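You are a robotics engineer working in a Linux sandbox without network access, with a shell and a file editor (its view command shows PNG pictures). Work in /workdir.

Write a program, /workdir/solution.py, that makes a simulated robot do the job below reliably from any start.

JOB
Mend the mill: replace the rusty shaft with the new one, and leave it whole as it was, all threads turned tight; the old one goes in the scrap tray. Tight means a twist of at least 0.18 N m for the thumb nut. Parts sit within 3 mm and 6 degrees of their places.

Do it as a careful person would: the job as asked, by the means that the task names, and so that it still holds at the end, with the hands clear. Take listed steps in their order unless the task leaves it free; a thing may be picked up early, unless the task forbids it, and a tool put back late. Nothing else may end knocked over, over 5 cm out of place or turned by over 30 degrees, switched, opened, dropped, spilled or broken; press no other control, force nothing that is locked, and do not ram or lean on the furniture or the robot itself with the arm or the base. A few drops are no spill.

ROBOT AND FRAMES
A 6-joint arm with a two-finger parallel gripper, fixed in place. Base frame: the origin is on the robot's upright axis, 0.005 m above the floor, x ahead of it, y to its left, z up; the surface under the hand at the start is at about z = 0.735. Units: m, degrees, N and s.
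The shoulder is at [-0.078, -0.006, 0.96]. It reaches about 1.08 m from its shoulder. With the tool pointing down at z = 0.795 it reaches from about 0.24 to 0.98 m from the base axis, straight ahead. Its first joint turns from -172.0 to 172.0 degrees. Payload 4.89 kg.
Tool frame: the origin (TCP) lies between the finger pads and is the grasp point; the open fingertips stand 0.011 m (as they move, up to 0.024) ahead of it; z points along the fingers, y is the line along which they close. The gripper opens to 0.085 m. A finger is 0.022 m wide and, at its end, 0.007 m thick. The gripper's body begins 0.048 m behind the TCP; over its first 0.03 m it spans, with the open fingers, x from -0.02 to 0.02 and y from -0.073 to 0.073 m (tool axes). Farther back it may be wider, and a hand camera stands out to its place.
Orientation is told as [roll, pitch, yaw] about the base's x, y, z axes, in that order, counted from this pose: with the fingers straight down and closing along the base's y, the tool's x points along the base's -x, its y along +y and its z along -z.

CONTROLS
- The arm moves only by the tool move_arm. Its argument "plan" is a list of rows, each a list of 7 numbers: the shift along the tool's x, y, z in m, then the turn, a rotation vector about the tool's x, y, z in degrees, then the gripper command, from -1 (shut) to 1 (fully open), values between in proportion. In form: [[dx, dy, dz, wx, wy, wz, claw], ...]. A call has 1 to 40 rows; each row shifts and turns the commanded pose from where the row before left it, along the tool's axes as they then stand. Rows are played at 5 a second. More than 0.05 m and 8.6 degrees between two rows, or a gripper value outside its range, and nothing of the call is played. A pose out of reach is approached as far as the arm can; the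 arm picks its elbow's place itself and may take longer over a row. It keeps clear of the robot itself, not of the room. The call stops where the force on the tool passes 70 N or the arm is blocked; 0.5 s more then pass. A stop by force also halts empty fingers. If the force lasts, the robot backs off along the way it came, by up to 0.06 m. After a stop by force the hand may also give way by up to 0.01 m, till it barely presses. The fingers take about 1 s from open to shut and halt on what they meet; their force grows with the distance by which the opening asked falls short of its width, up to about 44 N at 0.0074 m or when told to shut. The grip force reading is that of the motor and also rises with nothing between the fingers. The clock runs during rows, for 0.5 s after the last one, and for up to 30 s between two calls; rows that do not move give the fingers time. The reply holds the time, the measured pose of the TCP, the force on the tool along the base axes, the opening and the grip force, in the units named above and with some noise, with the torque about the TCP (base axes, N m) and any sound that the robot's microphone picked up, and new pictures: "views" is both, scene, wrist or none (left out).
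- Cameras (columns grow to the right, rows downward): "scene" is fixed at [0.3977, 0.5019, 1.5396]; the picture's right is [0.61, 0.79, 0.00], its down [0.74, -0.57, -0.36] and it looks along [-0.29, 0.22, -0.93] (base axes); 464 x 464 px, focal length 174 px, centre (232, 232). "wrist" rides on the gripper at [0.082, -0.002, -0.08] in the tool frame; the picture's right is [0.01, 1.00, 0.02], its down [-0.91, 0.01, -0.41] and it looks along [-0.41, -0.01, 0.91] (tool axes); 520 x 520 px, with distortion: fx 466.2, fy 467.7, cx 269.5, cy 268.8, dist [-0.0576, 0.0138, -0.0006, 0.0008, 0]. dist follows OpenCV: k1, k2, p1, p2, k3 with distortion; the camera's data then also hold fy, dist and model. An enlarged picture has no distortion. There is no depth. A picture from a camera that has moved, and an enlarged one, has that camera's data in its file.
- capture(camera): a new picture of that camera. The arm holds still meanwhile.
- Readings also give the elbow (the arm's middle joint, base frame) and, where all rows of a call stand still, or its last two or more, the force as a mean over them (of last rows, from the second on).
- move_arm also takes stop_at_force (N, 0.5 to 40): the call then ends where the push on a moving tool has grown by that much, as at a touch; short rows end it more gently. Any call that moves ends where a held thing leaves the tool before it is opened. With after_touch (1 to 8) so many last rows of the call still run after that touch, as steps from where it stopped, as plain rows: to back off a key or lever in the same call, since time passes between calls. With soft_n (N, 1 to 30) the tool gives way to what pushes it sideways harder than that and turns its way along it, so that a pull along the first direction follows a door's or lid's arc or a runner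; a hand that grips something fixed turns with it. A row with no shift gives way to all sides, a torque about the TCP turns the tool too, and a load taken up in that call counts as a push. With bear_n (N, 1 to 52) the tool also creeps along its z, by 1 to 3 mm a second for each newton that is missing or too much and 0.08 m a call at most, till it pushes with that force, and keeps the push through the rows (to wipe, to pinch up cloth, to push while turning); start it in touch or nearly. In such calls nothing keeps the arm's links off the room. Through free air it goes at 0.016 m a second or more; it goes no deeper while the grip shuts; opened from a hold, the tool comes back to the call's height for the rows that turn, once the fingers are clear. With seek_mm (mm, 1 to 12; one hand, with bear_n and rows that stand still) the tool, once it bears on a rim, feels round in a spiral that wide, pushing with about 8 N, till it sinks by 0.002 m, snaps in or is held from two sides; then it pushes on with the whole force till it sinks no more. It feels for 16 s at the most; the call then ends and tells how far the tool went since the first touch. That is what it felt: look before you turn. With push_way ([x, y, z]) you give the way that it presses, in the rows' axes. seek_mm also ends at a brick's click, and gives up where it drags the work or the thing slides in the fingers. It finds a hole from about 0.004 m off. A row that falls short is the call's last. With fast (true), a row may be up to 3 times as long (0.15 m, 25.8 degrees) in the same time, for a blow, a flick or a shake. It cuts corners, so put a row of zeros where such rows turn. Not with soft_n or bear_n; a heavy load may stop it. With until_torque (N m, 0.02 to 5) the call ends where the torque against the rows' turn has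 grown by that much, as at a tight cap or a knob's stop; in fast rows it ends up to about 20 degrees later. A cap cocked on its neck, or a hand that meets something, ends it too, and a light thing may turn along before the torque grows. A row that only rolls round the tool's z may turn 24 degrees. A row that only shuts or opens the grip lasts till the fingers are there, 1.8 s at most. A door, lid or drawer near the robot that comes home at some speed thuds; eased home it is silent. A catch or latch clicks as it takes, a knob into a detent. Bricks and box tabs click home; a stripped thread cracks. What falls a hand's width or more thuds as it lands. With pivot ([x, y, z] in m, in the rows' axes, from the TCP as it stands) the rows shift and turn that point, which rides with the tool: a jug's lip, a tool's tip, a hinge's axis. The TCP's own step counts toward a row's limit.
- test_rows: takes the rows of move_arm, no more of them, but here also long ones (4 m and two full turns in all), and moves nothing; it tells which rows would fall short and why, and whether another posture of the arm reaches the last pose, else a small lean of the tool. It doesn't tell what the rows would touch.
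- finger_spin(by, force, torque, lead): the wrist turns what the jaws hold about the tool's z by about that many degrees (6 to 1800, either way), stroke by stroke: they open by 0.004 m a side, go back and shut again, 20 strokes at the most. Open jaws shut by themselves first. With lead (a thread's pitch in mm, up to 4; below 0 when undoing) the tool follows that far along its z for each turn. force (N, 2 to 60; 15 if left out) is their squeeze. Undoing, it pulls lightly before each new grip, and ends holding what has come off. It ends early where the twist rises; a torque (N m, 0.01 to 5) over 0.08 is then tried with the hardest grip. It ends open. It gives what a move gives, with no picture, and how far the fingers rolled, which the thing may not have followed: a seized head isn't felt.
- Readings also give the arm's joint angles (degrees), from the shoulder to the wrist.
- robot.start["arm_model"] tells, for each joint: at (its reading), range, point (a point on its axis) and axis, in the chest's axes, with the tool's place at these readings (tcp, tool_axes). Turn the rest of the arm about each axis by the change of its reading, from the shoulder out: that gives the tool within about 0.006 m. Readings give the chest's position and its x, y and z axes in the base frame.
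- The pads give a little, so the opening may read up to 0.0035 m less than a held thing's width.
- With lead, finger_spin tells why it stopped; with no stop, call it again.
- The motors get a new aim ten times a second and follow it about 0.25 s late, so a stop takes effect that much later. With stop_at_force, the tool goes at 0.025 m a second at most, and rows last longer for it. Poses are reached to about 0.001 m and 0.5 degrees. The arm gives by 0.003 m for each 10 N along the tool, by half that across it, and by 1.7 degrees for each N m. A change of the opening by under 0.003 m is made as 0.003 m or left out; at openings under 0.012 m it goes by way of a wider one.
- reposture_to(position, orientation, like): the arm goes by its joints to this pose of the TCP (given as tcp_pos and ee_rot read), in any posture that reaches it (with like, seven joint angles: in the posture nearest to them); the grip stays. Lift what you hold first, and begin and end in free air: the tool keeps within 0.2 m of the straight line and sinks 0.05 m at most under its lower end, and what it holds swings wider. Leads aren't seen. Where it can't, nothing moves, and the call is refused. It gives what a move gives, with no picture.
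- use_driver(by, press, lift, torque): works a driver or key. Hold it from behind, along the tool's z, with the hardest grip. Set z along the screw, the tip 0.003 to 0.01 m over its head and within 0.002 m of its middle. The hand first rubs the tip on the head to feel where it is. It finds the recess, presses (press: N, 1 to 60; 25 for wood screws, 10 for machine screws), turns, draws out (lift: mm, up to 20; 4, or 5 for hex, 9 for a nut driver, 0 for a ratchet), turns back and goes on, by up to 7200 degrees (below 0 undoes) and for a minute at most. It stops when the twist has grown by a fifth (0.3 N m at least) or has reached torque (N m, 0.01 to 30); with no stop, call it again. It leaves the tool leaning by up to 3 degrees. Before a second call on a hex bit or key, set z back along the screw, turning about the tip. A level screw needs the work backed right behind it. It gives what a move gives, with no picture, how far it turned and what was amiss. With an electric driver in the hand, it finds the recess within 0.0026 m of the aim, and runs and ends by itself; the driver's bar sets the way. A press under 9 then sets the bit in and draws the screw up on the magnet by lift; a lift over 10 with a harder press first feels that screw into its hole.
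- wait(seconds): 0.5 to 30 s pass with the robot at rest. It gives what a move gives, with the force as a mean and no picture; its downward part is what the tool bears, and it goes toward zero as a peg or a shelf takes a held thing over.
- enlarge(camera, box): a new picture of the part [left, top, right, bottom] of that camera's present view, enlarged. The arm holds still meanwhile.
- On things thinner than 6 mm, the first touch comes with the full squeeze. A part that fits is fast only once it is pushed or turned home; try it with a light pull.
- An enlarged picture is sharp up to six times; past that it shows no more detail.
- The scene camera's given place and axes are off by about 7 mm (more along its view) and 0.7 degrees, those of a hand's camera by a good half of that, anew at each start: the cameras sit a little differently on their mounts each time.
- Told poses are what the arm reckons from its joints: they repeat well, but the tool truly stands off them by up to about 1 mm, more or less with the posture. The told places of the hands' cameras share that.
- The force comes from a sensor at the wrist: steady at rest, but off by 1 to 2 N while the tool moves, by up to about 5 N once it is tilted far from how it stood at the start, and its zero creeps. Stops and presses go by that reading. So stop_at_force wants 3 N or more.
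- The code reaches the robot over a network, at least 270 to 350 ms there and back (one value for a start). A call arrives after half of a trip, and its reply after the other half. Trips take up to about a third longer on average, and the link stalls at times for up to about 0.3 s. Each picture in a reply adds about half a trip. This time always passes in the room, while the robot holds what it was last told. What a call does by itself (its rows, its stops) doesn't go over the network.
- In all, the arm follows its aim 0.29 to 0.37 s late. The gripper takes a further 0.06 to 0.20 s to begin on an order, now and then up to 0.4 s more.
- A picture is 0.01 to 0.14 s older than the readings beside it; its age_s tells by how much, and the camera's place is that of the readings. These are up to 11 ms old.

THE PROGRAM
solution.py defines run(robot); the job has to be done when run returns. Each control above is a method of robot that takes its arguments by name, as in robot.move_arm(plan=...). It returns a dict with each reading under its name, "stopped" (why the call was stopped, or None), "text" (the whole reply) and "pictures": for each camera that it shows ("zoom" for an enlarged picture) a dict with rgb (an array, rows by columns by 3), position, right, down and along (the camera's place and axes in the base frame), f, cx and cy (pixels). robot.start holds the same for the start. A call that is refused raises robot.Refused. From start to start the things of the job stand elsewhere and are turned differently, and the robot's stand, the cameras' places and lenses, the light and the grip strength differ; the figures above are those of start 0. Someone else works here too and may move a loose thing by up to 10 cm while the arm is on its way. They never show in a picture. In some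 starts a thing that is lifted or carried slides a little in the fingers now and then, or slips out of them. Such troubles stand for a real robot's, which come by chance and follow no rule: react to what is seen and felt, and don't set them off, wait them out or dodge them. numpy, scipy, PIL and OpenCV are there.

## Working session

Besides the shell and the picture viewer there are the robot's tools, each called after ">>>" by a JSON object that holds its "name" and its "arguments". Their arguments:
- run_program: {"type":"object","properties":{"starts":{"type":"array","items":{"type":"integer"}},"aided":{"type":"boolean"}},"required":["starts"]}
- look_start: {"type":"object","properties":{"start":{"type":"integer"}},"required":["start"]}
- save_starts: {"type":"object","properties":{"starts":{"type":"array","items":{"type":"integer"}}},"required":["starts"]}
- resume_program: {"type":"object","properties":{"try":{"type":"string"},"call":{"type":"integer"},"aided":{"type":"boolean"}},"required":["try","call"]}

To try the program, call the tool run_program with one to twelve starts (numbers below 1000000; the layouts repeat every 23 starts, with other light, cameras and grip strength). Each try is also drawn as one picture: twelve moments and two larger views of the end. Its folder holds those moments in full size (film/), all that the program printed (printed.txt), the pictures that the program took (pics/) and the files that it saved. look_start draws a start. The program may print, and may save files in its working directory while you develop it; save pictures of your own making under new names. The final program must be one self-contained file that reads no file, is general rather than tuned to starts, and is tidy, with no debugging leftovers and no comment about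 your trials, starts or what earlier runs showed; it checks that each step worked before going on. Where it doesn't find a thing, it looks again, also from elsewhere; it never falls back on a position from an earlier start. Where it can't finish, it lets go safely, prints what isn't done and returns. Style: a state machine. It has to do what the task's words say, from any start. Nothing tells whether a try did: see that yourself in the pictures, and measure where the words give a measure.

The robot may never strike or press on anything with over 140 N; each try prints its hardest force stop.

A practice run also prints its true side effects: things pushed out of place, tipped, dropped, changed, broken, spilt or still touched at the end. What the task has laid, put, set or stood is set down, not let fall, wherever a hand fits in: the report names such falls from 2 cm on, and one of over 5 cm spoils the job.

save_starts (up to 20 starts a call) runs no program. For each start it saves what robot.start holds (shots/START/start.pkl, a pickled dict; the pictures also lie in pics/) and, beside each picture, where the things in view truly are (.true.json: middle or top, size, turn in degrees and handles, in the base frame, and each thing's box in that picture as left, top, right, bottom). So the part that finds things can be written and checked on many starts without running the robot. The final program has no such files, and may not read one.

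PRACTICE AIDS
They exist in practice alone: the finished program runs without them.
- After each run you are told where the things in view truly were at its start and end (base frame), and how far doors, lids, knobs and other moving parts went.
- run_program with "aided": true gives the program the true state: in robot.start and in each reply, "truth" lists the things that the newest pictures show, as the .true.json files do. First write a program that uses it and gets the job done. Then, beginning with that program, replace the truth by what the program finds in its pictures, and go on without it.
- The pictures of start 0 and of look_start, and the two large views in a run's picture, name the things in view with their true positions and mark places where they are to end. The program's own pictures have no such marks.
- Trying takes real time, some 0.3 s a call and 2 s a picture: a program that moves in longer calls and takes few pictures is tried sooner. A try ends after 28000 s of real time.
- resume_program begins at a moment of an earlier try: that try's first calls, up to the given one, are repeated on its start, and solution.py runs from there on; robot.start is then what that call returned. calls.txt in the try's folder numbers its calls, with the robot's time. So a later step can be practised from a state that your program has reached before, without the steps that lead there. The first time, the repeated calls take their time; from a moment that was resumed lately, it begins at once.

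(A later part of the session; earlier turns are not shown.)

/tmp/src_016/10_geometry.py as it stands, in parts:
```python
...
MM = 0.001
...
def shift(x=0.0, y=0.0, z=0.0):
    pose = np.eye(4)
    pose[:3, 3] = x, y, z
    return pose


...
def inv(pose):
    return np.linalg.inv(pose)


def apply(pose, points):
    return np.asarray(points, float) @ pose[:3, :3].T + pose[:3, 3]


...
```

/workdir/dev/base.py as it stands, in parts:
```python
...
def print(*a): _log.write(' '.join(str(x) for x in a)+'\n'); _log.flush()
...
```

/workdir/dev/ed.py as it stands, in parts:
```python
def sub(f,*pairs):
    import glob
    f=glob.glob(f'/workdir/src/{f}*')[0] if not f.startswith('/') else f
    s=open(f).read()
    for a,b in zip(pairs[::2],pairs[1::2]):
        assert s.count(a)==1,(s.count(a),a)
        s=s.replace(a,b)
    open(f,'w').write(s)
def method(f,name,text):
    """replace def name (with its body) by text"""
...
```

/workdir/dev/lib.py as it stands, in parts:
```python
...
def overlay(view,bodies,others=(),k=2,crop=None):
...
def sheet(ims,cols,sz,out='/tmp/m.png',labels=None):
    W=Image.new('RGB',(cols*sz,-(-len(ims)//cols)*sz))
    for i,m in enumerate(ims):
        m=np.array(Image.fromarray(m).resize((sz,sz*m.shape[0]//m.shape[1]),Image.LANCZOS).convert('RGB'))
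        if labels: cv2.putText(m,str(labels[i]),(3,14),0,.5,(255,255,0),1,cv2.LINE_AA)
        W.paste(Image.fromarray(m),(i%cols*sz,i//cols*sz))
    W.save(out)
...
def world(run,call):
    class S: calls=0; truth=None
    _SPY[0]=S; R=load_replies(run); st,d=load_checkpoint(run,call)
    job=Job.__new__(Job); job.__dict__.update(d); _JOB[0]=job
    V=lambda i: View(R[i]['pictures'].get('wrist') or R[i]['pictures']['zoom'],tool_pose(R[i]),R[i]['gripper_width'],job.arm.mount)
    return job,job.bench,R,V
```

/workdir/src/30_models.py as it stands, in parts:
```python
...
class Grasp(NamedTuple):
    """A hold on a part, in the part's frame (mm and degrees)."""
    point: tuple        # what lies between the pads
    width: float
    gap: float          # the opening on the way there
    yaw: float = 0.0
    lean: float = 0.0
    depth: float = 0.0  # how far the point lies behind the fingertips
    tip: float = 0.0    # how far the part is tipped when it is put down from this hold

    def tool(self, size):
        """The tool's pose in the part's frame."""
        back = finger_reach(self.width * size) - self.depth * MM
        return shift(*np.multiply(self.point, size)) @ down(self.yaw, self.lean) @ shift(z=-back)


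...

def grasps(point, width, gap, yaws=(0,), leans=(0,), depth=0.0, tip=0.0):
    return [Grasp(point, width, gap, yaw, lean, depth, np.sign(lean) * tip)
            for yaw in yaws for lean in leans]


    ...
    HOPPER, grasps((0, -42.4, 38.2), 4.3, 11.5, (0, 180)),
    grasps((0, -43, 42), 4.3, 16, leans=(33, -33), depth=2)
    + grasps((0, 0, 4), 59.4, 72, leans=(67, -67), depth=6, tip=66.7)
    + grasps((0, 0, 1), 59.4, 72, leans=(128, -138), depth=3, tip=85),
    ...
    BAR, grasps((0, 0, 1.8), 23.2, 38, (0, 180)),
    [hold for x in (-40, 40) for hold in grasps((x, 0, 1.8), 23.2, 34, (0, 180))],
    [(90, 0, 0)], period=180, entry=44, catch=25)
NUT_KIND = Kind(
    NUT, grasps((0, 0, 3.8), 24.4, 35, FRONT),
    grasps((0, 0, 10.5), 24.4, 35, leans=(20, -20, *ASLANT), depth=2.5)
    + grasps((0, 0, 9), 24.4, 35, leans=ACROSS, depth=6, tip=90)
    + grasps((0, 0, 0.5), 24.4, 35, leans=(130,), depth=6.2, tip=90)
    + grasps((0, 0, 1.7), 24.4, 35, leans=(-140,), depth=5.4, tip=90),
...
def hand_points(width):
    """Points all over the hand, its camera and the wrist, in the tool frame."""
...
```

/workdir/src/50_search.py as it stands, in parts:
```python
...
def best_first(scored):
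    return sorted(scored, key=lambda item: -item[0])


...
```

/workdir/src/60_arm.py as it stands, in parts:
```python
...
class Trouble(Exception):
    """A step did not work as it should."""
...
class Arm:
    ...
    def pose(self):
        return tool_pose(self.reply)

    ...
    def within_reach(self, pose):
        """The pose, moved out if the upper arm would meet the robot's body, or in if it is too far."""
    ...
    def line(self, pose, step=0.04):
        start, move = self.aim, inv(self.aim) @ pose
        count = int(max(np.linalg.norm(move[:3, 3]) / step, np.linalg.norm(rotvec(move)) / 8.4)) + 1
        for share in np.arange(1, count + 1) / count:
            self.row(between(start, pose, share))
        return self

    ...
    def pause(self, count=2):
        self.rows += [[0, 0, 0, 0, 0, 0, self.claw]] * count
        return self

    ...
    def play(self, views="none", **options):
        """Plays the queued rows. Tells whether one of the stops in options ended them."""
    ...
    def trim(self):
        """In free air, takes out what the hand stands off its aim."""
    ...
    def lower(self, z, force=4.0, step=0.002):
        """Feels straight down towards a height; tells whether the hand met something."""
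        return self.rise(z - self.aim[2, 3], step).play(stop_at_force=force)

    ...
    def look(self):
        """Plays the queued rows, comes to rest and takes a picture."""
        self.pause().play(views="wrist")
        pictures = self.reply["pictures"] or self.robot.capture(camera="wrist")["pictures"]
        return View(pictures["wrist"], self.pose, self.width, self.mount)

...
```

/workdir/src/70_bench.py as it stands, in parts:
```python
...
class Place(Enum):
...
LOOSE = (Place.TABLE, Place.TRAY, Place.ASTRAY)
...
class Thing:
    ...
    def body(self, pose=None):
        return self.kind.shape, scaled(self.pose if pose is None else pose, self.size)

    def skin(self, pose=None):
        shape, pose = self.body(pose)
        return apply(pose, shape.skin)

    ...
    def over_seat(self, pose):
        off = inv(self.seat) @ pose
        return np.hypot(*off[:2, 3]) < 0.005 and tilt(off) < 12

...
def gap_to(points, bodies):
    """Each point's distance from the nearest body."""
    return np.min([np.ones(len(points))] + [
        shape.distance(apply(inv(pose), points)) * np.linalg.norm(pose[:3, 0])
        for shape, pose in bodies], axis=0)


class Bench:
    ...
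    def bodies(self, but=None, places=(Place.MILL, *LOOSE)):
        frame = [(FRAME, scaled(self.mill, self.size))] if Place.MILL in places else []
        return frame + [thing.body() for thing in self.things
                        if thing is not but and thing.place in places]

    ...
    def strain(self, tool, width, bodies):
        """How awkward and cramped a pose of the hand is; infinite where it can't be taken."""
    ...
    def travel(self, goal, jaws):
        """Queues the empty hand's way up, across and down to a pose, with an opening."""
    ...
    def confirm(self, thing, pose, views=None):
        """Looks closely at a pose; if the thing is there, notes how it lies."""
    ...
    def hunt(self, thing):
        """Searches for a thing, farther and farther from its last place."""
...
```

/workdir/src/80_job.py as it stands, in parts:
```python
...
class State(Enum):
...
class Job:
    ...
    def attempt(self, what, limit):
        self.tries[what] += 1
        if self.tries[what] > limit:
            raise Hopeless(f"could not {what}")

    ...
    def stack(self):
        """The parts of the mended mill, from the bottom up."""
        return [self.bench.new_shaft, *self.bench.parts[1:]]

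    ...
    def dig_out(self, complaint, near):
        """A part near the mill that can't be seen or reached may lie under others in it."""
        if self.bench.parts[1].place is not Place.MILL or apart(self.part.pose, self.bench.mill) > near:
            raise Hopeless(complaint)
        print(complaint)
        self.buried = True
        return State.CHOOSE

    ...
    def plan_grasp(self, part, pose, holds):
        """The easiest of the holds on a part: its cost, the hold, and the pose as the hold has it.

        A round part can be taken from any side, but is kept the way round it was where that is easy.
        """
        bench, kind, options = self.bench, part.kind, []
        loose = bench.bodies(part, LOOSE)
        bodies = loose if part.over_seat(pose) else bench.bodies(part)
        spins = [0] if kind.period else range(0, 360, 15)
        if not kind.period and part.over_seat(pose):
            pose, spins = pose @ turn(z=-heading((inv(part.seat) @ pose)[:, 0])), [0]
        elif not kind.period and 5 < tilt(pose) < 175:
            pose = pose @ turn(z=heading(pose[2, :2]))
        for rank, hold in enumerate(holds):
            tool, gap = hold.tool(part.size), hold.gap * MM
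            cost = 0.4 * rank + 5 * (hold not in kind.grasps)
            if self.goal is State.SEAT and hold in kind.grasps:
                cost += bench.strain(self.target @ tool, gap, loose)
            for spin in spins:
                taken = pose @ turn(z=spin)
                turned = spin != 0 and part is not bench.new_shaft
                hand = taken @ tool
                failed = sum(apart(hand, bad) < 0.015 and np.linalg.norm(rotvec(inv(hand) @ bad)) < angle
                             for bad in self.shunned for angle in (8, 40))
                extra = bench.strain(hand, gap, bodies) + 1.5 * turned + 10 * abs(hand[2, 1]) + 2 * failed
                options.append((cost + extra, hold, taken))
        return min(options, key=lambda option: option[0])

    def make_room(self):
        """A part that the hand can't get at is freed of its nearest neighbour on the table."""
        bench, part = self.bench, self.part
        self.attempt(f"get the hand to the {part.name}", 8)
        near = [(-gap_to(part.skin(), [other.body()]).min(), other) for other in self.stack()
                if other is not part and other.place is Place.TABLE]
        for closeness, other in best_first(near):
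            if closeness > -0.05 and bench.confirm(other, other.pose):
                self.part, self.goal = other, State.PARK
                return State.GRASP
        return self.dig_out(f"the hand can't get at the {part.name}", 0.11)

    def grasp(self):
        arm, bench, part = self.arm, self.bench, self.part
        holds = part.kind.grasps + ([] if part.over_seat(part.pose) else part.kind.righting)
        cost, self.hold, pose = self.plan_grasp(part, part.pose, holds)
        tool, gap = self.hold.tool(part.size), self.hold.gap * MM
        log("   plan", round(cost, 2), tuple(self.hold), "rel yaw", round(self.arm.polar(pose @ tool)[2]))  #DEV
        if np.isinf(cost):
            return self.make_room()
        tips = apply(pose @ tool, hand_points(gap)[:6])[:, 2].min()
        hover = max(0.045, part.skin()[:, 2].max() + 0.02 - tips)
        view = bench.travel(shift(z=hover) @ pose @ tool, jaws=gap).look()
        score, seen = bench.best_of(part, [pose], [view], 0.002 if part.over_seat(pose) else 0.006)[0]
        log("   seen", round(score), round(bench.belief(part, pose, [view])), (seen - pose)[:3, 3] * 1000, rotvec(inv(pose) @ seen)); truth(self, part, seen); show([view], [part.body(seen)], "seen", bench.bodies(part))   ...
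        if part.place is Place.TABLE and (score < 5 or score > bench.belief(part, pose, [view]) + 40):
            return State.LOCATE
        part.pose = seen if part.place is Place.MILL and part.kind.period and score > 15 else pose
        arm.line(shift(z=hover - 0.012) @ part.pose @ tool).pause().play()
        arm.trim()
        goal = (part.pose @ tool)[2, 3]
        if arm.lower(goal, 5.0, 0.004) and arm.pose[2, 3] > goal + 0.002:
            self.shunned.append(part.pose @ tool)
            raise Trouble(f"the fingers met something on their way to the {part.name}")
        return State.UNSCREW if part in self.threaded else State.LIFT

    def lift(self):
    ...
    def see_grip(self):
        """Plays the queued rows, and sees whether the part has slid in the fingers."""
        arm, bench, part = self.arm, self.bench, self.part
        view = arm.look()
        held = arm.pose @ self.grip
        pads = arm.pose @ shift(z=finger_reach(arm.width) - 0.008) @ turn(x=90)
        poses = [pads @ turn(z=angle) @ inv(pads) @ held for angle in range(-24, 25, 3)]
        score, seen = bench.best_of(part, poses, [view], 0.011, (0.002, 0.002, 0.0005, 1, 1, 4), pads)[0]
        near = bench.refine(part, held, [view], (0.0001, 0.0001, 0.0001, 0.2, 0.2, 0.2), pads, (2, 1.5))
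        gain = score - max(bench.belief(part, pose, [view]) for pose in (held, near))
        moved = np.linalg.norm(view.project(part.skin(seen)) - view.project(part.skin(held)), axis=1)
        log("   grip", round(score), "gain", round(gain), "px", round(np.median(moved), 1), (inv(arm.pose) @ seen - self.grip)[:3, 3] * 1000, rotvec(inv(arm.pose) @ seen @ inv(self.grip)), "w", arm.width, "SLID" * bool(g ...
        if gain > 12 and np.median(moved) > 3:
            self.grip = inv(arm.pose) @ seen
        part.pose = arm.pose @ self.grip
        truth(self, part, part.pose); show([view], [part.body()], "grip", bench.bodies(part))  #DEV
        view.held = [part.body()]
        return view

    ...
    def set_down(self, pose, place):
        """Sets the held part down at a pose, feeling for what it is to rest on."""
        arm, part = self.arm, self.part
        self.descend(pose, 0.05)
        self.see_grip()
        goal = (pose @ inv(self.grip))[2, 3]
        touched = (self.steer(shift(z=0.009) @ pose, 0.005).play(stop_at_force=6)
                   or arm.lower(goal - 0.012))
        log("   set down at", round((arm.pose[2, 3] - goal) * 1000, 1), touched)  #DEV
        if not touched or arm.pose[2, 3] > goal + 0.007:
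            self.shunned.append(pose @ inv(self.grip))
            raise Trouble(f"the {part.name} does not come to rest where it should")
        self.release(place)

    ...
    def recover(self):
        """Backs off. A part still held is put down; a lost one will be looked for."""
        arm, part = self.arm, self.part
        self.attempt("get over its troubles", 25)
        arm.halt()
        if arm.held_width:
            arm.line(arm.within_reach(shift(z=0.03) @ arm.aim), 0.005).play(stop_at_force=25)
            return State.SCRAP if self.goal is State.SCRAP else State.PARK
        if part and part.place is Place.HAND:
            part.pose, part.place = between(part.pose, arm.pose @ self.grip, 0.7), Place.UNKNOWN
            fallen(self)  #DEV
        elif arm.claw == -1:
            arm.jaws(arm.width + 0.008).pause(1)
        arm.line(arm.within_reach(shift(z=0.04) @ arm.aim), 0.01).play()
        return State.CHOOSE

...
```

```bash
cd /workdir && cat dev/devtools.py dev/drops.py dev/ed.py dev/sum.sh dev/lib.py dev/track.py dev/calls.py
```

```text
import pickle, os, time, copy, traceback
np.set_printoptions(precision=2, suppress=True, linewidth=200, formatter={'float_kind': lambda v: ('%.4f' if 0 < abs(v) < 1.3 and _FINE[0] else '%.1f') % v})
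_FINE = [False]
_log = [None]
def log(*a):
    if _log[0] is None: _log[0] = open('log.txt', 'w')
    out = []
    for x in a:
        _FINE[0] = isinstance(x, (np.ndarray, tuple)) and len(x) == 3 and (isinstance(x, tuple) or (0.7 < x[2] < 1.3 and 0.3 < np.hypot(x[0], x[1]) < 1.1))
        out.append('%.4g' % x if isinstance(x, float) else str(x))
    _log[0].write(' '.join(out) + '\n'); _log[0].flush()
class Spy:
    def __init__(s, r):
        s.r = r; s.start = r.start; s.Refused = r.Refused; s.calls = 0; s.truth = None; _SPY[0] = s
        s.out = open('replies.pkl', 'wb')
        if RESUME:
            old = load_replies(RESUME[0]); s.start = old[0]; s.calls = RESUME[1]
            for i in range(s.calls + 1): s.keep(i, old[i].get('_call'), old[i])
        else: s.keep(0, None, r.start)
    def keep(s, i, call, r):
        pics = {k: dict(p, rgb=cv2.imencode('.png', p['rgb'], [cv2.IMWRITE_PNG_COMPRESSION, 1])[1]) for k, p in (r.get('pictures') or {}).items()}
        pickle.dump(dict(r, pictures=pics, _call=call), s.out); s.out.flush()
    def __getattr__(s, n):
        def f(**k):
            r = getattr(s.r, n)(**k); s.calls += 1; s.keep(s.calls, (n, k), r)
            if r.get('pictures'): s.truth = r.get('truth')
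            for key in r:
                if 'sound' in key or 'heard' in key: log('   SOUND', key, r[key], 't', r.get('time_s'))
            return r
        return f
_SPY = [None]
def truth(job, part, pose):
    T = job.robot.truth
    if not T: return
    key = {'left nut': 'nut', 'right nut': 'nut'}.get(part.name, part.name)
    sk = part.skin(pose); c = part.middle(pose)
    T = sorted([t for t in T if key in t['name'] and 'centre' in t], key=lambda t: np.linalg.norm(c - t['centre']))
    if not T: log('      T none'); return
    t = T[0]; d = (np.array(t['centre']) - c) * 1000
    log('      T', t['name'], 'true-est(mill axes)', np.round(job.bench.mill[:3, :3].T @ d, 1).tolist(), 'yaw', t['yaw'], round(heading(pose[:, 0]), 1), 'tilt', t['tilt'], round(tilt(pose), 1), t['foot_top_z'])
def show(views, bodies, tag, others=()):
    os.makedirs('ov', exist_ok=True)
    for i, view in enumerate(views):
        k = 2; im = cv2.resize(view.rgb, None, fx=k, fy=k, interpolation=cv2.INTER_CUBIC); allp = []
        im = cv2.LUT(im, (255 * (np.arange(256) / 255.) ** .75).astype(np.uint8))
        for sh, po in bodies:
            _, px, n = view.outline(sh, po, list(bodies) + list(others)); allp.append(px)
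            for p in px: cv2.circle(im, tuple(int(round(v)) for v in ((p + .5) * k - .5) * 8), 14, (0, 255, 255), -1, cv2.LINE_AA, 3)
        if sum(map(len, allp)):
            p = np.vstack(allp) * k; c = (p.min(0) + p.max(0)) / 2; h = min(im.shape[0] / 2, (p.max(0) - p.min(0)).max() / 2 + 70); c = c.clip(h, im.shape[0] - h)
            im = im[int(c[1] - h):int(c[1] + h), int(c[0] - h):int(c[0] + h)]
        cv2.imwrite('ov/%03d_%s%d.jpg' % (_SPY[0].calls, tag, i), im[::-1, ::-1, ::-1])
def load_replies(run):
    out = []
    with open('/workdir/runs/%s/replies.pkl' % run, 'rb') as f:
        while True:
            try: r = pickle.load(f)
            except EOFError: return out
            for p in r['pictures'].values(): p['rgb'] = cv2.imdecode(p['rgb'], 1)
            out.append(r)
def _mkview(png, d):
    v = View.__new__(View); v.held = []; v.__dict__.update(d); v.rgb = cv2.imdecode(png, 1)
    v.tone = np.log(cv2.GaussianBlur(v.rgb.astype(np.float32), (0, 0), 0.7) + 20); return v
_PNG = {}
class _P(pickle.Pickler):
    def persistent_id(s, o):
        if isinstance(o, Spy): return 'robot'
        if isinstance(o, Enum): return type(o).__name__ + '.' + o.name
        if isinstance(o, (type, Kind, Shape)) or o is _mkview:
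            for k, v in globals().items():
                if v is o and getattr(o, '__module__', __name__) == Job.__module__: return k
    def reducer_override(s, o):
        if isinstance(o, View):
            if id(o) not in _PNG: _PNG[id(o)] = (o, cv2.imencode('.png', o.rgb)[1])
            return _mkview, (_PNG[id(o)][1], {k: v for k, v in o.__dict__.items() if k != "held" and np.size(v) < 1000})
        return NotImplemented
class _U(pickle.Unpickler):
    def persistent_load(s, k): return _SPY[0] if k == 'robot' else eval(k)
def checkpoint(job, state):
    if job.arm.rows or state.name in ('CHOOSE',): return
    os.makedirs('ck', exist_ok=True); name = 'ck/%03d.pkl' % job.robot.calls
    if os.path.exists(name): return
    keep = job.arm.reply; job.arm.reply = dict(keep, pictures={})
    try: _P(open(name, 'wb')).dump((state, job.__dict__))
    except Exception as e: log('checkpoint failed', repr(e))
    job.arm.reply = keep
def load_checkpoint(run, call): return _U(open('/workdir/runs/%s/ck/%03d.pkl' % (run, call), 'rb')).load()
_JOB = [None]
def restore(job, state):
    _JOB[0] = job
    if not RESUME: return state
    state, d = load_checkpoint(*RESUME); fresh = job.arm.__dict__; job.__dict__.update(d)
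    for k, v in fresh.items(): job.arm.__dict__.setdefault(k, v)
    return state
RESUME = None
cv2.setNumThreads(1)
def fallen(job):
    r = job.robot.capture(camera='scene'); p = job.part; key = {'left nut': 'nut', 'right nut': 'nut'}.get(p.name, p.name)
    for t in r.get('truth') or []:
        if key in t['name'] and 'centre' in t: log('   FALLEN', t['name'], 'mill frame', np.round(apply(inv(job.bench.mill), t['centre']) * 1000).tolist(), 'tilt', t['tilt'], 'tool', np.round(apply(inv(job.bench.mill), job.arm.pose[:3, 3]) * 1000).tolist())
# practice only: the program lets go of a part itself now and then, to exercise its recovery
import random
_P_DROP = {'crank': .4, 'collar': .4, 'left nut': .25, 'right nut': .25, 'bridge bar': .4, 'hopper': .4, 'ring burr': .4, 'rusty shaft': .4, 'new shaft': .4}
_rng = [None]; _seen = set()
def _carry(self, pose):
    arm = self.arm
    if _rng[0] is None: _rng[0] = random.Random(int(arm.first.rgb.sum()))
    rng = _rng[0]
    self.bench.carry(pose @ inv(self.grip), self.part.skin(self.grip))
    key = (self.part.name, self.goal)
    if key not in _seen:
        _seen.add(key)
        if rng.random() < _P_DROP[self.part.name]:
            k = rng.randrange(2, max(3, len(arm.rows) - 1)); w = arm.width
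            arm.rows = [list(r) for r in arm.rows[:k + 4]]
            for r in arm.rows[k:]: r[6] = 2 * (w + 0.006) / arm.OPEN - 1
            arm.held_width = None; arm.claw = arm.rows[-1][6]
            log('   SELF DROP', self.part.name, 'row', k)
            arm.pause(3).play(); arm.halt(); arm.jaws(w + .02).play(); arm.jaws(0).play()
            raise Trouble('practice drop of the ' + self.part.name)
    return self.see_grip()
Job.carry = _carry
def sub(f,*pairs):
    import glob
    f=glob.glob(f'/workdir/src/{f}*')[0] if not f.startswith('/') else f
    s=open(f).read()
    for a,b in zip(pairs[::2],pairs[1::2]):
        assert s.count(a)==1,(s.count(a),a)
        s=s.replace(a,b)
    open(f,'w').write(s)
def method(f,name,text):
    """replace def name (with its body) by text"""
    import glob,re
    f=glob.glob(f'/workdir/src/{f}*')[0]; L=open(f).read().split('\n')
    idx=[i for i,l in enumerate(L) if re.match(r'\s*def '+name+r'\(',l)]; assert len(idx)==1,(name,idx)
    i=idx[0]; ind=len(L[i])-len(L[i].lstrip()); j=i+1
    while j<len(L) and (not L[j].strip() or len(L[j])-len(L[j].lstrip())>ind): j+=1
    while not L[j-1].strip(): j-=1
    if text: L[i:j]=text.strip('\n').split('\n')
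    else: del L[i:j+1+(ind==0)]
    open(f,'w').write('\n'.join(L))
#!/bin/sh
# sum.sh RUNPREFIX: notable log lines
for d in /workdir/runs/$1*; do echo "== $(basename $d)"; awk '/^[A-Z]/{st=$0} /TROUBLE|CAUGHT|SLID|FALLEN|SOUND|stop:|search/{ if (st!=last) {print "  [" st "]"; last=st}; print }' $d/log.txt | grep -v 'wooden block' | sed '1,2d' | cut -c1-${2:-150}; done
import json,pickle,glob,sys
from PIL import Image
for f in sorted(glob.glob('/workdir/src/*.py')): exec(compile(open(f).read(),f,'exec'))
np.set_printoptions(precision=3,suppress=True,linewidth=200)
def overlay(view,bodies,others=(),k=2,crop=None):
    im=cv2.resize(view.rgb,None,fx=k,fy=k,interpolation=cv2.INTER_CUBIC)
    im=(255*(im/255.)**.75).astype(np.uint8); allp=[]
    for sh,po in bodies:
        _,px,n=view.outline(sh,po,list(bodies)+list(others)); allp.append(px)
        for p in px: cv2.circle(im,tuple(int(round(v)) for v in ((p+.5)*k-.5)*8),9,(0,255,255),-1,cv2.LINE_AA,3)
    if crop and sum(map(len,allp)):
        p=np.vstack(allp)*k; c=(p.min(0)+p.max(0))/2; h=min(im.shape[0]/2,(p.max(0)-p.min(0)).max()/2+crop); c=c.clip(h,im.shape[0]-h)
        im=im[int(c[1]-h):int(c[1]+h),int(c[0]-h):int(c[0]+h)]
    return np.ascontiguousarray(im[::-1,::-1])
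def sheet(ims,cols,sz,out='/tmp/m.png',labels=None):
    W=Image.new('RGB',(cols*sz,-(-len(ims)//cols)*sz))
    for i,m in enumerate(ims):
        m=np.array(Image.fromarray(m).resize((sz,sz*m.shape[0]//m.shape[1]),Image.LANCZOS).convert('RGB'))
        if labels: cv2.putText(m,str(labels[i]),(3,14),0,.5,(255,255,0),1,cv2.LINE_AA)
        W.paste(Image.fromarray(m),(i%cols*sz,i//cols*sz))
    W.save(out)
exec(open('/workdir/dev/devtools.py').read())
np.set_printoptions(precision=3,suppress=True,linewidth=200,formatter=None)
def log(*a): print(*a)
def picviews(run,first,last):
    """wrist views from a run's pics folder (tool pose from the told mount)"""
    out=[]
    def pic(f):
        p=json.load(open(f[:-3]+'json')); p['rgb']=np.array(Image.open(f).convert('RGB')); return p
    fs=sorted(glob.glob(f'/workdir/runs/{run}/pics/*_wrist.png'))
    st=pickle.load(open('/workdir/shots/%s/start.pkl'%run.split('start')[1],'rb'))
    told=inv(tool_pose(st))@camera_pose(st['pictures']['wrist'])
    for f in fs[first:last]:
        p=pic(f); out.append(View(p,camera_pose(p)@inv(told),0.085,np.eye(4)))
    return out
def world(run,call):
    class S: calls=0; truth=None
    _SPY[0]=S; R=load_replies(run); st,d=load_checkpoint(run,call)
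    job=Job.__new__(Job); job.__dict__.update(d); _JOB[0]=job
    V=lambda i: View(R[i]['pictures'].get('wrist') or R[i]['pictures']['zoom'],tool_pose(R[i]),R[i]['gripper_width'],job.arm.mount)
    return job,job.bench,R,V
# track.py RUN name [from]: how a thing's true pose changes over the run
exec(open('/workdir/dev/lib.py').read())
R=load_replies(sys.argv[1]); last={}
for i,r in enumerate(R):
    for t in r.get('truth') or []:
        if sys.argv[2] in t['name'] and 'centre' in t and i>=int((sys.argv+[0])[3]) and r['pictures']:
            key=(tuple(t['centre']),t['yaw'],t['tilt'])
            if key not in last: print(i,r.get('time_s'),t['name'],*key,'tcp',r.get('tcp_pos'),r.get('gripper_width'))
            last[key]=1
# calls.py RUN first last
import sys; sys.dont_write_bytecode=True
a=sys.argv[1:]; sys.argv=['x']; exec(open('/workdir/dev/slides.py').read())
for i,r in enumerate(replies(a[0])):
    if int(a[1])<=i<=int(a[2]):
        n,k=r['_call']; print(i,r.get('time_s'),n[:6],len(k.get('plan',[])),{x:y for x,y in k.items() if x not in('plan','views')},r.get('tcp_pos'),r.get('ee_rot'),'F',r.get('wrist_force'),'T',r.get('torque'),r.get('gripper_width'),(r.get('stopped') or '')[:50])
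```

```bash
cd /workdir && ls runs | tail -30; grep -v '      T ' runs/025_start54/log.txt | tail -70 | cut -c1-170
```

```text
023_start31
023_start37
023_start38
023_start39
023_start41
023_start7
024_start26
024_start37
024_start38
024_start46
024_start47
024_start48
024_start50
024_start52
024_start55
024_start57
024_start58
024_start59
025_start26
025_start38
025_start46
025_start47
025_start49
025_start51
025_start53
025_start54
025_start56
025_start58
025_start63
025_start65
SURVEY  t 50.6 call 12
   tray 327 (array([0.5836, 0.4734, 0.7333]), 130.1817516294424, array([1.0932, 0.9816, 1.0526]))
   block 602 [0.4460 0.5849 0.7333] 0
   search new shaft (0, 0, 0) 287 [0.3695 0.5593 0.7335]
CHOOSE  t 50.6 call 12
LOCATE crank t 50.6 call 12
GRASP crank t 50.6 call 12
   plan 1.2 ((0, 0, 2.8), 21.6, 36, 0, 0, 0.0, np.float64(0.0)) rel yaw -108
   seen 92 86 [0.4 -0.2 0.0] [0.0 -0.0 -0.1]
   trim [0.3 1.0 -0.0] [-0.2 0.1 0.1]
   trim [0.0 -0.9 -0.5] [0.2 -0.2 0.2]
LIFT crank t 85.8 call 17
   gripped 0.0221 [0.2 -0.8 0.1]
   grip 49 gain 0 px 4 [-0.1 -0.2 0.1] [-0.1 -1.1 0.2] w 0.0221 
PARK crank t 91.3 call 20
   spot [0.2477 0.6605 0.7331]
   SELF DROP crank row 2
   SOUND heard thud t 94.7
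!! TROUBLE Trouble('practice drop of the crank')
RECOVER crank t 98.3 call 23
   FALLEN mill crank mill frame [167.0, -201.0, 12.0] tilt 86 tool [-28.0, -74.0, 212.0]
CHOOSE crank t 100.7 call 25
LOCATE crank t 100.7 call 25
   search crank (0, 0, 0) 2 [0.4145 0.4683 0.7331]
   search crank (90, 0, 0) 0 [0.4223 0.8290 0.7448]
   search crank (-90, 0, 0) 9 [0.4443 0.6989 0.7448]
   on mill crank [(-110, [0.382, 0.742, 0.902], 5), (5, [0.388, 0.776, 0.814], 5), (12, [0.415, 0.705, 0.821], 93), (-4, [0.432, 0.711, 0.82], 88)]
   search crank (0, 0, 0) -6 [0.5059 0.5197 0.7331]
   search crank (90, 0, 0) 8 [0.5281 0.4744 0.7448]
   search crank (-90, 0, 0) 218 [0.4174 0.4701 0.7449]
   confirm crank 227 [0.4167 0.4704 0.7448] 90
GRASP crank t 174.5 call 33
   plan 8.75 ((73.2, 0, 28), 22.6, 34, -90, -50, 2, np.float64(-0.0)) rel yaw -13
   seen 66 61 [1.0 0.0 -0.0] [-0.0 0.4 -0.0]
LIFT crank t 189 call 36
   gripped 0.0235 [-0.5 0.2 0.1]
   grip 47 gain 8 px 1.3 [0.0 0.1 0.0] [0.5 2.3 -0.1] w 0.0235 
PARK crank t 194.2 call 39
   spot [0.3134 0.6246 0.7331]
   grip 58 gain 17 px 1.7 [-0.3 -0.2 0.3] [0.6 3.0 -0.2] w 0.0235 
   spot [0.3134 0.6246 0.7331]
   grip 59 gain 14 px 1.7 [-0.2 -0.1 0.0] [0.7 3.0 -0.3] w 0.0235 
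   set down at 1.4 True
CHOOSE crank t 212.3 call 44
LOCATE collar t 212.3 call 44
GRASP collar t 212.3 call 44
   plan 0.2 ((0, 0, 5), 20.9, 34, 90, 0, 0.0, np.float64(0.0)) rel yaw -18
   seen 56 54 [-0.2 -0.4 0.0] [0.0 0.0 -0.0]
LIFT collar t 221.8 call 47
   gripped 0.0216 [-0.1 -0.0 -0.0]
   grip 66 gain 4 px 1.2 [-0.1 -0.3 0.4] [0.1 2.1 -0.0] w 0.0216 
PARK collar t 228.1 call 50
   spot [0.2909 0.5453 0.7330]
   SELF DROP collar row 8
   SOUND heard thud t 232.8
!! TROUBLE Trouble('practice drop of the collar')
RECOVER collar t 236.3 call 53
   FALLEN spacer collar mill frame [120.0, -178.0, 10.0] tilt 90 tool [54.0, -183.0, 167.0]
CHOOSE collar t 238.8 call 55
LOCATE collar t 238.8 call 55
   search collar (0, 0, 0) 80 [0.3567 0.5282 0.7330]
   search collar (0, 90, 0) 176 [0.3563 0.5177 0.7440]
   on mill collar [(-26, [0.379, 0.742, 0.886], 8), (5, [0.359, 0.791, 0.808], 0), (-1, [0.396, 0.713, 0.819], 87)]
   confirm collar 181 [0.3564 0.5175 0.7441] 90
GRASP collar t 272.4 call 62
   plan inf ((0, 0, 5), 20.9, 34, 90, 0, 0.0, np.float64(0.0)) rel yaw -112
   confirm new shaft -164 [0.3632 0.5708 0.7333] 0
!! TROUBLE Hopeless("the hand can't get at the collar")
GIVE_UP collar t 280.9 call 64
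WITHDRAW collar t 280.9 call 64
```

```bash
cd /workdir && cat dev/rests.py; grep -h -B3 -A1 'FALLEN' runs/0{1,2}[0-4,6-9]_*/log.txt | grep -E 'FALLEN|TROUBLE' | cut -c1-160
```

```text
exec(open('/workdir/dev/lib.py').read())
import time
class S: calls=0; truth=None
_SPY[0]=S; st,d=load_checkpoint('024_start46',217); job=Job.__new__(Job); job.__dict__.update(d); b=job.bench
for t in b.things:
    if t.place is Place.TABLE and t.seat is not None: t.place=Place.UNKNOWN
job.part.place=Place.UNKNOWN
job.goal=State.PARK
spot=apply(b.mill,[0,-0.2,0])
for part in [b.parts[i] for i in (1,2,3,4,6,7)]+[b.new_shaft]:
    keep=part.pose,part.place
    for rest in part.kind.rests:
        row=[]
        for yaw in range(0,360,30):
            part.pose=part.resting(turn(z=yaw)@turn(*rest),spot); part.place=Place.ASTRAY
            c,h,p=job.plan_grasp(part,part.pose,part.kind.grasps+part.kind.righting); row.append('--' if np.isinf(c) else '%d/%d'%(h.yaw,h.lean))
        print(part.name,rest,' '.join(row))
    part.pose,part.place=keep
!! TROUBLE Trouble('the part left the fingers')
   FALLEN mill crank mill frame [8.0, -133.0, 21.0] tilt 0 tool [16.0, -146.0, 218.0]
!! TROUBLE Trouble('the part left the fingers')
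   FALLEN new shaft mill frame [-25.0, 148.0, 12.0] tilt 98 tool [11.0, 74.0, 236.0]
!! TROUBLE Trouble('the part left the fingers')
   FALLEN new shaft mill frame [164.0, -211.0, 12.0] tilt 98 tool [186.0, -228.0, 207.0]
!! TROUBLE Trouble('the part left the fingers')
   FALLEN thumb nut mill frame [-78.0, -142.0, 5.0] tilt 0 tool [-78.0, -142.0, 146.0]
!! TROUBLE Trouble('the part left the fingers')
   FALLEN bridge bar mill frame [-64.0, -226.0, 4.0] tilt 0 tool [-63.0, -227.0, 214.0]
!! TROUBLE Trouble('the part left the fingers')
   FALLEN thumb nut mill frame [-56.0, -0.0, 157.0] tilt 0 tool [147.0, -125.0, 229.0]
   FALLEN thumb nut mill frame [121.0, -84.0, 8.0] tilt 0 tool [147.0, -125.0, 229.0]
!! TROUBLE Trouble('the part left the fingers')
   FALLEN new shaft mill frame [139.0, -78.0, 14.0] tilt 97 tool [121.0, -13.0, 222.0]
!! TROUBLE Trouble('the part left the fingers')
   FALLEN thumb nut mill frame [-76.0, -134.0, 7.0] tilt 0 tool [-76.0, -137.0, 231.0]
!! TROUBLE Trouble('the part left the fingers')
   FALLEN thumb nut mill frame [-65.0, -120.0, 8.0] tilt 0 tool [-61.0, -129.0, 220.0]
   FALLEN thumb nut mill frame [162.0, -115.0, 8.0] tilt 0 tool [-61.0, -129.0, 220.0]
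!! TROUBLE Trouble('the part left the fingers')
   FALLEN bridge bar mill frame [-138.0, -76.0, 5.0] tilt 0 tool [-142.0, -161.0, 219.0]
!! TROUBLE Trouble('the part left the fingers')
   FALLEN bridge bar mill frame [-8.0, -280.0, 6.0] tilt 0 tool [-8.0, -277.0, 136.0]
!! TROUBLE Trouble('the part left the fingers')
   FALLEN thumb nut mill frame [-66.0, -166.0, 8.0] tilt 180 tool [-68.0, -131.0, 151.0]
   FALLEN thumb nut mill frame [178.0, -128.0, 8.0] tilt 0 tool [-68.0, -131.0, 151.0]
!! TROUBLE Trouble('the part left the fingers')
   FALLEN brass hopper mill frame [-1.0, -954.0, -689.0] tilt 16 tool [-62.0, -302.0, 261.0]
```

```bash
cd /workdir && grep -v '      T ' runs/025_start65/log.txt | grep -vE '^   (trim|spot|grip |pull)|^CHOOSE' | sed -n '22,140p' | cut -c1-190
```

```text
   on mill crank [(275, [0.344, 0.743, 0.903], 3), (-6, [0.324, 0.78, 0.82], 9), (0, [0.369, 0.714, 0.835], 90), (-24, [0.409, 0.772, 0.827], 97)]
   confirm crank 196 [0.3437 0.7429 0.9030] 3
GRASP crank t 133.3 call 22
   plan 1.2 ((0, 0, 2.8), 21.6, 36, 180, 0, 0.0, np.float64(0.0)) rel yaw 68
   seen 81 79 [0.3 -0.2 -0.0] [-0.0 -0.0 0.2]
LIFT crank t 147.4 call 25
   gripped 0.0204 [-0.1 0.6 0.0]
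PARK crank t 153.2 call 28
   SELF DROP crank row 7
   SOUND heard thud t 157.5
!! TROUBLE Trouble('practice drop of the crank')
RECOVER crank t 160.7 call 31
   FALLEN mill crank mill frame [-60.0, -99.0, 9.0] tilt 159 tool [23.0, -150.0, 134.0]
LOCATE crank t 163.3 call 33
   search crank (0, 0, 0) 76 [0.2610 0.6784 0.7457]
   search crank (90, 0, 0) 5 [0.4034 0.8490 0.7566]
   search crank (-90, 0, 0) 11 [0.2606 0.6825 0.7566]
   on mill crank [(-89, [0.339, 0.745, 0.909], 3), (-11, [0.329, 0.784, 0.818], 2), (12, [0.369, 0.714, 0.83], 94), (-42, [0.408, 0.772, 0.824], 91)]
   confirm crank 49 [0.2611 0.6833 0.7393] 2
LOCATE collar t 229 call 40
GRASP collar t 229 call 40
   plan 0.24 ((0, 0, 5), 20.9, 34, 90, 0, 0.0, np.float64(0.0)) rel yaw -22
   seen 61 62 [0.2 -0.6 0.0] [0.0 0.0 -0.0]
LIFT collar t 242.1 call 43
   gripped 0.0204 [-0.1 0.2 -0.1]
PARK collar t 248.4 call 46
   set down at 1 True
LOCATE right nut t 264 call 51
GRASP right nut t 264 call 51
   plan 0.2 ((0, 0, 3.8), 24.4, 35, 90, 0, 0.0, np.float64(0.0)) rel yaw -18
   seen 64 59 [0.3 0.6 0.0] [0.0 0.0 -0.0]
UNSCREW right nut t 272.5 call 54
LIFT right nut t 333.1 call 71
   gripped 0.0224 [-0.3 -0.0 -0.3]
PARK right nut t 338 call 74
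   stop: stopped in row 4: the held thing left the tool; the commanded pose is now the measured one [0.382, 0.6761, 0.9536] [-0.3, 0.0, -0.4]
!! TROUBLE Trouble('the part left the fingers')
RECOVER right nut t 340.2 call 75
   FALLEN thumb nut mill frame [54.0, 1.0, 150.0] tilt 0 tool [74.0, -23.0, 208.0]
LOCATE right nut t 342.7 call 77
   search right nut (0, 90, 0) 49 [0.2565 0.6851 0.7575]
   search right nut (0, 180, 0) 49 [0.2565 0.6851 0.7575]
   search right nut (0, 36, 0) 49 [0.2565 0.6851 0.7575]
   on mill right nut [(196, [0.382, 0.707, 0.889], 2), (12, [0.342, 0.785, 0.816], 1), (7, [0.337, 0.782, 0.828], 90), (5, [0.363, 0.743, 0.829], 174), (8, [0.344, 0.79, 0.819], 33)]
   confirm right nut 127 [0.3817 0.7074 0.8886] 2
GRASP right nut t 379.7 call 84
   plan 0.59 ((0, 0, 3.8), 24.4, 35, 90, 0, 0.0, np.float64(0.0)) rel yaw -18
   seen 67 67 [0.0 -0.1 0.0] [-0.0 -0.0 -0.2]
LIFT right nut t 389.9 call 87
   gripped 0.0232 [0.1 -0.3 0.1]
!! TROUBLE Trouble('the right nut is stuck')
RECOVER right nut t 393.9 call 89
PARK right nut t 396 call 90
   set down at -0.1 True
LOCATE left nut t 411.4 call 95
GRASP left nut t 411.4 call 95
   plan 0.28 ((0, 0, 3.8), 24.4, 35, 90, 0, 0.0, np.float64(0.0)) rel yaw -25
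   seen 57 58 [-0.1 0.0 0.0] [0.0 0.0 -0.0]
UNSCREW left nut t 422.3 call 99
LIFT left nut t 496.6 call 121
   gripped 0.0224 [-0.1 -0.2 -0.1]
PARK left nut t 501.5 call 124
   set down at 0.3 True
LOCATE bridge bar t 516.8 call 129
GRASP bridge bar t 516.8 call 129
   plan 1.16 ((0, 0, 1.8), 23.2, 38, 180, 0, 0.0, np.float64(0.0)) rel yaw 68
   seen 108 100 [0.6 -0.3 0.0] [0.0 0.0 0.0]
LIFT bridge bar t 526.6 call 132
   gripped 0.022 [-0.0 0.2 0.1]
PARK bridge bar t 533.2 call 135
   SELF DROP bridge bar row 2
!! TROUBLE Trouble('practice drop of the bridge bar')
RECOVER bridge bar t 540 call 138
   FALLEN bridge bar mill frame [2.0, 8.0, 156.0] tilt 20 tool [26.0, -80.0, 194.0]
LOCATE bridge bar t 542.5 call 140
   search bridge bar (0, 0, 0) 7 [0.3661 0.8662 0.7457]
   search bridge bar (90, 0, 0) 85 [0.2013 0.5380 0.7569]
   on mill bridge bar [(374, [0.348, 0.747, 0.898], 20), (-34, [0.348, 0.747, 0.814], 7), (14, [0.384, 0.773, 0.824], 84)]
   confirm bridge bar 189 [0.3475 0.7470 0.8982] 20
GRASP bridge bar t 588.1 call 147
   plan inf ((0, 0, 1.8), 23.2, 38, 0, 0, 0.0, np.float64(0.0)) rel yaw -110
LOCATE hopper t 588.1 call 147
GRASP hopper t 588.1 call 147
   plan 3.67 ((0, -42.4, 38.2), 4.3, 11.5, 180, 0, 0.0, np.float64(0.0)) rel yaw 67
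   seen 84 83 [0.2 0.2 0.1] [0.0 0.0 -0.1]
LIFT hopper t 598.8 call 150
   gripped 0.0036 [-0.3 0.8 0.1]
PARK hopper t 604.3 call 153
   SELF DROP hopper row 9
   SOUND heard thud t 609.2
!! TROUBLE Trouble('practice drop of the hopper')
RECOVER hopper t 612.1 call 156
   FALLEN brass hopper mill frame [59.0, -135.0, 23.0] tilt 0 tool [98.0, -225.0, 243.0]
LOCATE bridge bar t 614.5 call 158
   confirm bridge bar -27 [0.3452 0.7464 0.9052] 90
   search bridge bar (0, 0, 0) 28 [0.3032 0.5824 0.7457]
   search bridge bar (90, 0, 0) 23 [0.3921 0.6875 0.7569]
   on mill bridge bar [(-187, [0.343, 0.742, 0.89], 2), (-68, [0.349, 0.748, 0.811], 5), (-23, [0.384, 0.779, 0.825], 86)]
   confirm bridge bar -23 [0.3103 0.5894 0.7569] 90
   confirm bridge bar 14 [0.3889 0.6914 0.7457] 0
   search bridge bar (0, 0, 0) -3 [0.5884 0.6643 0.7457]
   search bridge bar (90, 0, 0) 43 [0.3909 0.6883 0.7569]
   search bridge bar (0, 0, 0) 34 [0.7 1.0 0.7]
   search bridge bar (90, 0, 0) 85 [0.3921 0.6908 0.7568]
   confirm bridge bar -29 [0.7 1.0 0.8] 90
   search bridge bar (0, 0, 0) 34 [0.7 1.0 0.7]
   search bridge bar (90, 0, 0) 52 [0.3904 0.6894 0.7568]
   search bridge bar (0, 0, 0) 2 [0.6010 0.4225 0.7457]
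   search bridge bar (90, 0, 0) 32 [0.5758 0.5330 0.7569]
   confirm bridge bar 42 [0.5718 0.5289 0.7548] 79
GRASP bridge bar t 748.5 call 180
   plan inf ((0, 0, 1.8), 23.2, 38, 0, 0, 0.0, np.float64(0.0)) rel yaw -81
!! TROUBLE Hopeless("the hand can't get at the bridge bar")
GIVE_UP bridge bar t 748.5 call 180
WITHDRAW bridge bar t 748.5 call 180
```

```bash
cd /workdir && grep -v '      T ' runs/025_start49/log.txt | grep -n -B14 -A8 'left the tool' | cut -c1-190 | head -70; cat runs/025_start49/printed.txt | head
```

```text
63-GRASP collar t 235 call 59
64-   plan 10.32 ((0, 0, 9.5), 20.9, 32, 0, 90, 5, np.int64(90)) rel yaw 20
65-   seen 72 71 [-0.1 -0.3 -0.0] [0.7 0.0 0.0]
66-LIFT collar t 245.2 call 62
67-   gripped 0.0195 [0.0 -0.1 -0.0]
68-   grip 57 gain -1 px 0.8 [-0.4119 0.1164 0.7668] [-0.0 0.6 0.3] w 0.0195 
69-PARK collar t 250.5 call 65
70-   spot [0.2423 0.6472 0.7468]
71-   grip 60 gain 0 px 0.5 [-0.6675 0.0608 1.1894] [-0.0 -1.8 0.1] w 0.0195 
72-   spot [0.2423 0.6472 0.7468]
73-   grip 59 gain 0 px 0.7 [-0.9 0.1 1.5] [-0.0 -2.0 0.4] w 0.0195 
74-!! TROUBLE Trouble('the part left the fingers')
75-RECOVER collar t 260.8 call 68
76-   FALLEN spacer collar mill frame [-82.0, -138.0, 11.0] tilt 90 tool [-82.0, -138.0, 44.0]
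77:   stop: stopped in row 3: the held thing left the tool; the commanded pose is now the measured one [0.2416, 0.6574, 0.7971] [-0.6, -0.7, 1.0]
78:!! TROUBLE Trouble('stopped in row 3: the held thing left the tool; the commanded pose is now the measured one')
79-RECOVER collar t 262.7 call 70
80-CHOOSE collar t 265.3 call 71
81-LOCATE collar t 265.3 call 71
82-   search collar (0, 0, 0) 123 [0.2411 0.6605 0.7361]
83-   search collar (0, 90, 0) 148 [0.2417 0.6496 0.7468]
84-   on mill collar [(-32, [0.391, 0.717, 0.886], 7), (9, [0.419, 0.705, 0.809], 0), (7, [0.41, 0.739, 0.82], 90)]
85-   confirm collar 163 [0.2423 0.6495 0.7468] 90
86-GRASP collar t 300.7 call 78
park: practice drop of the collar
park: the part left the fingers
recover: stopped in row 3: the held thing left the tool; the commanded pose is now the measured one
locate: could not pick up the collar
Not done: the new shaft is not in the mill; the collar is not in the mill; the crank is not in the mill; the rusty shaft is not in the scrap tray; the nuts have not been tightened.
```

```bash
cd /workdir && cat > /tmp/e.py <<'EOF'
import sys; sys.path.insert(0,'/workdir/dev'); sys.dont_write_bytecode=True
from ed import *
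sub('30','''    tip: float = 0.0    # how far the part is tipped when it is put down from this hold
''','''    tip: float = 0.0    # how far the part is tipped when it is put down from this hold
    slide: float = 0.0  # how much of the way there runs along the fingers, not straight down
''',
'''def grasps(point, width, gap, yaws=(0,), leans=(0,), depth=0.0, tip=0.0):
    return [Grasp(point, width, gap, yaw, lean, depth, np.sign(lean) * tip)
''','''def grasps(point, width, gap, yaws=(0,), leans=(0,), depth=0.0, tip=0.0, slide=0.0):
    return [Grasp(point, width, gap, yaw, lean, depth, tip if lean > 0 else -tip, slide)
''',
'''    grasps((0, -43, 42), 4.3, 16, leans=(33, -33), depth=2)
''','''    grasps((0, -43, 40), 4.3, 16, leans=(20, -20), slide=25)
    + grasps((0, -43, 41.5), 4.3, 16, leans=(33, -33), slide=25)
''',
'''    [hold for x in (-40, 40) for hold in grasps((x, 0, 1.8), 23.2, 34, (0, 180))],
    [(90, 0, 0)], period=180, entry=44, catch=25)''',
'''    [hold for x in (-28, 28, -45, 45, -60, 60) for hold in grasps((x, 0, 1.8), 23.2, 32, (0, 180))],
    period=180, entry=44, catch=25)''')
sub('80','''            cost = 0.4 * rank + 5 * (hold not in kind.grasps)
            if self.goal is State.SEAT and hold in kind.grasps:
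                cost += bench.strain(self.target @ tool, gap, loose)
''','''            cost = 0.4 * rank
            if hold not in kind.grasps:
                cost += 25 if hold.tip and self.goal is not State.SCRAP else 5
            elif self.goal is State.SEAT:
                cost += bench.strain(self.target @ tool, gap, loose)
''',
'''        if gain > 12 and np.median(moved) > 3:
''','''        if gain > 12 and np.median(moved) > 3 and self.hold in part.kind.grasps:
''',
'''        if not touched or arm.pose[2, 3] > goal + 0.007:
            self.shunned.append(pose @ inv(self.grip))
''','''        if not touched or arm.pose[2, 3] > goal + (0.007 if place is Place.TABLE else 0.012):
''',
'''        if arm.held_width:
            arm.line(arm.within_reach(shift(z=0.03)''','''        if arm.held_width:
            self.shunned.append(arm.pose)
            arm.line(arm.within_reach(shift(z=0.03)''')
method('80','make_room','''
    def make_room(self):
        """A part that the hand can't get at is freed of its nearest neighbour on the table."""
        bench, part = self.bench, self.part
        self.attempt(f"get the hand to the {part.name}", 8)
        near = [(-gap_to(part.skin(), [other.body()]).min(), other) for other in self.stack()
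                if other is not part and other.place in LOOSE]
        for closeness, other in best_first(near)[:1]:
            if closeness > -0.05:
                if not bench.confirm(other, other.pose):
                    bench.hunt(other)
                    return State.CHOOSE
                self.part, self.goal = other, State.PARK
                return State.GRASP
        return self.dig_out(f"the hand can't get at the {part.name}", 0.11)
''')
sub('80','''        tips = apply(pose @ tool, hand_points(gap)[:6])[:, 2].min()
        hover = max(0.045, part.skin()[:, 2].max() + 0.02 - tips)
        view = bench.travel(shift(z=hover) @ pose @ tool, jaws=gap).look()
''','''        before = tool @ shift(z=-self.hold.slide * MM)
        tips = apply(pose @ before, hand_points(gap)[:6])[:, 2].min()
        hover = max(0.045, part.skin()[:, 2].max() + 0.02 - tips)
        view = bench.travel(shift(z=hover) @ pose @ before, jaws=gap).look()
''','''        arm.line(shift(z=hover - 0.012) @ part.pose @ tool).pause().play()
        arm.trim()
        goal = (part.pose @ tool)[2, 3]
        if arm.lower(goal, 5.0, 0.004) and arm.pose[2, 3] > goal + 0.002:
            self.shunned.append(part.pose @ tool)
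            raise Trouble(f"the fingers met something on their way to the {part.name}")
        return State.UNSCREW if part in self.threaded else State.LIFT
''','''        arm.line(shift(z=hover - 0.012) @ part.pose @ before).pause().play()
        arm.trim()
        goal = part.pose @ tool
        arm.line(part.pose @ before, 0.004).line(goal, 0.004)
        if arm.play(stop_at_force=5) and arm.pose[2, 3] > goal[2, 3] + 0.002:
            self.shunned.append(goal)
            raise Trouble(f"the fingers met something on their way to the {part.name}")
        return State.UNSCREW if part.kind is NUT_KIND and part.over_seat(part.pose) else State.LIFT
''')
EOF
python3 /tmp/e.py && python3 dev/rests.py 2>&1 | tail -14
cat > /tmp/t.py <<'EOF'
exec(open('/workdir/dev/lib.py').read())
job,b,R,V=world('025_start65',147)
p=job.part; print(p.name, p.place, job.plan_grasp(p,p.pose,p.kind.grasps+p.kind.righting)[:2])
sheet([overlay(V(i),[p.body()],b.bodies(p),crop=150) for i in (146,147)],2,500)
EOF
python3 /tmp/t.py
```

```text
ring burr (0, 90, 0) 90/35 0/45 0/90 90/35 90/35 90/35 90/35 90/35 90/35 0/-50 90/35 90/35
hopper (0, 66.7, 0) 0/-20 0/20 0/33 0/33 0/20 0/-20 0/-20 0/-20 0/-20 0/-20 0/-20 0/-20
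hopper (0, 180, 0) 0/128 0/-138 0/-138 0/128 0/128 0/128 0/128 0/128 0/128 0/128 0/128 0/128
left nut (0, 90, 0) 0/-50 0/-90 0/90 0/40 0/40 0/-50 0/-50 0/-50 0/-50 0/-50 0/-50 0/-50
left nut (0, 180, 0) 0/130 0/-140 0/-140 0/-140 0/130 0/130 0/130 0/130 0/130 0/130 0/130 0/130
left nut (0, 36, 0) 90/0 90/0 90/0 90/0 90/0 90/0 90/0 90/0 90/0 90/0 90/0 90/0
collar (0, 90, 0) 0/-50 0/-90 0/90 0/40 0/40 0/-50 0/-50 0/-50 0/-50 0/-50 0/-50 0/-50
crank (90, 0, 0) 90/-50 90/-50 90/-50 90/-50 -90/90 -90/90 -90/40 90/-50 90/-50 90/-50 90/-50 90/-50
crank (-90, 0, 0) 90/90 90/40 90/40 90/40 90/40 90/40 -90/-50 90/40 90/40 90/40 90/45 90/90
new shaft (0, 97.5, 0) 90/60 90/60 90/60 90/60 90/60 90/60 90/60 90/60 90/60 0/-97 90/60 90/60
bridge bar Place.ASTRAY (np.float64(inf), Grasp(point=(0, 0, 1.8), width=23.2, gap=38, yaw=0, lean=0, depth=0.0, tip=-0.0, slide=0.0))
```

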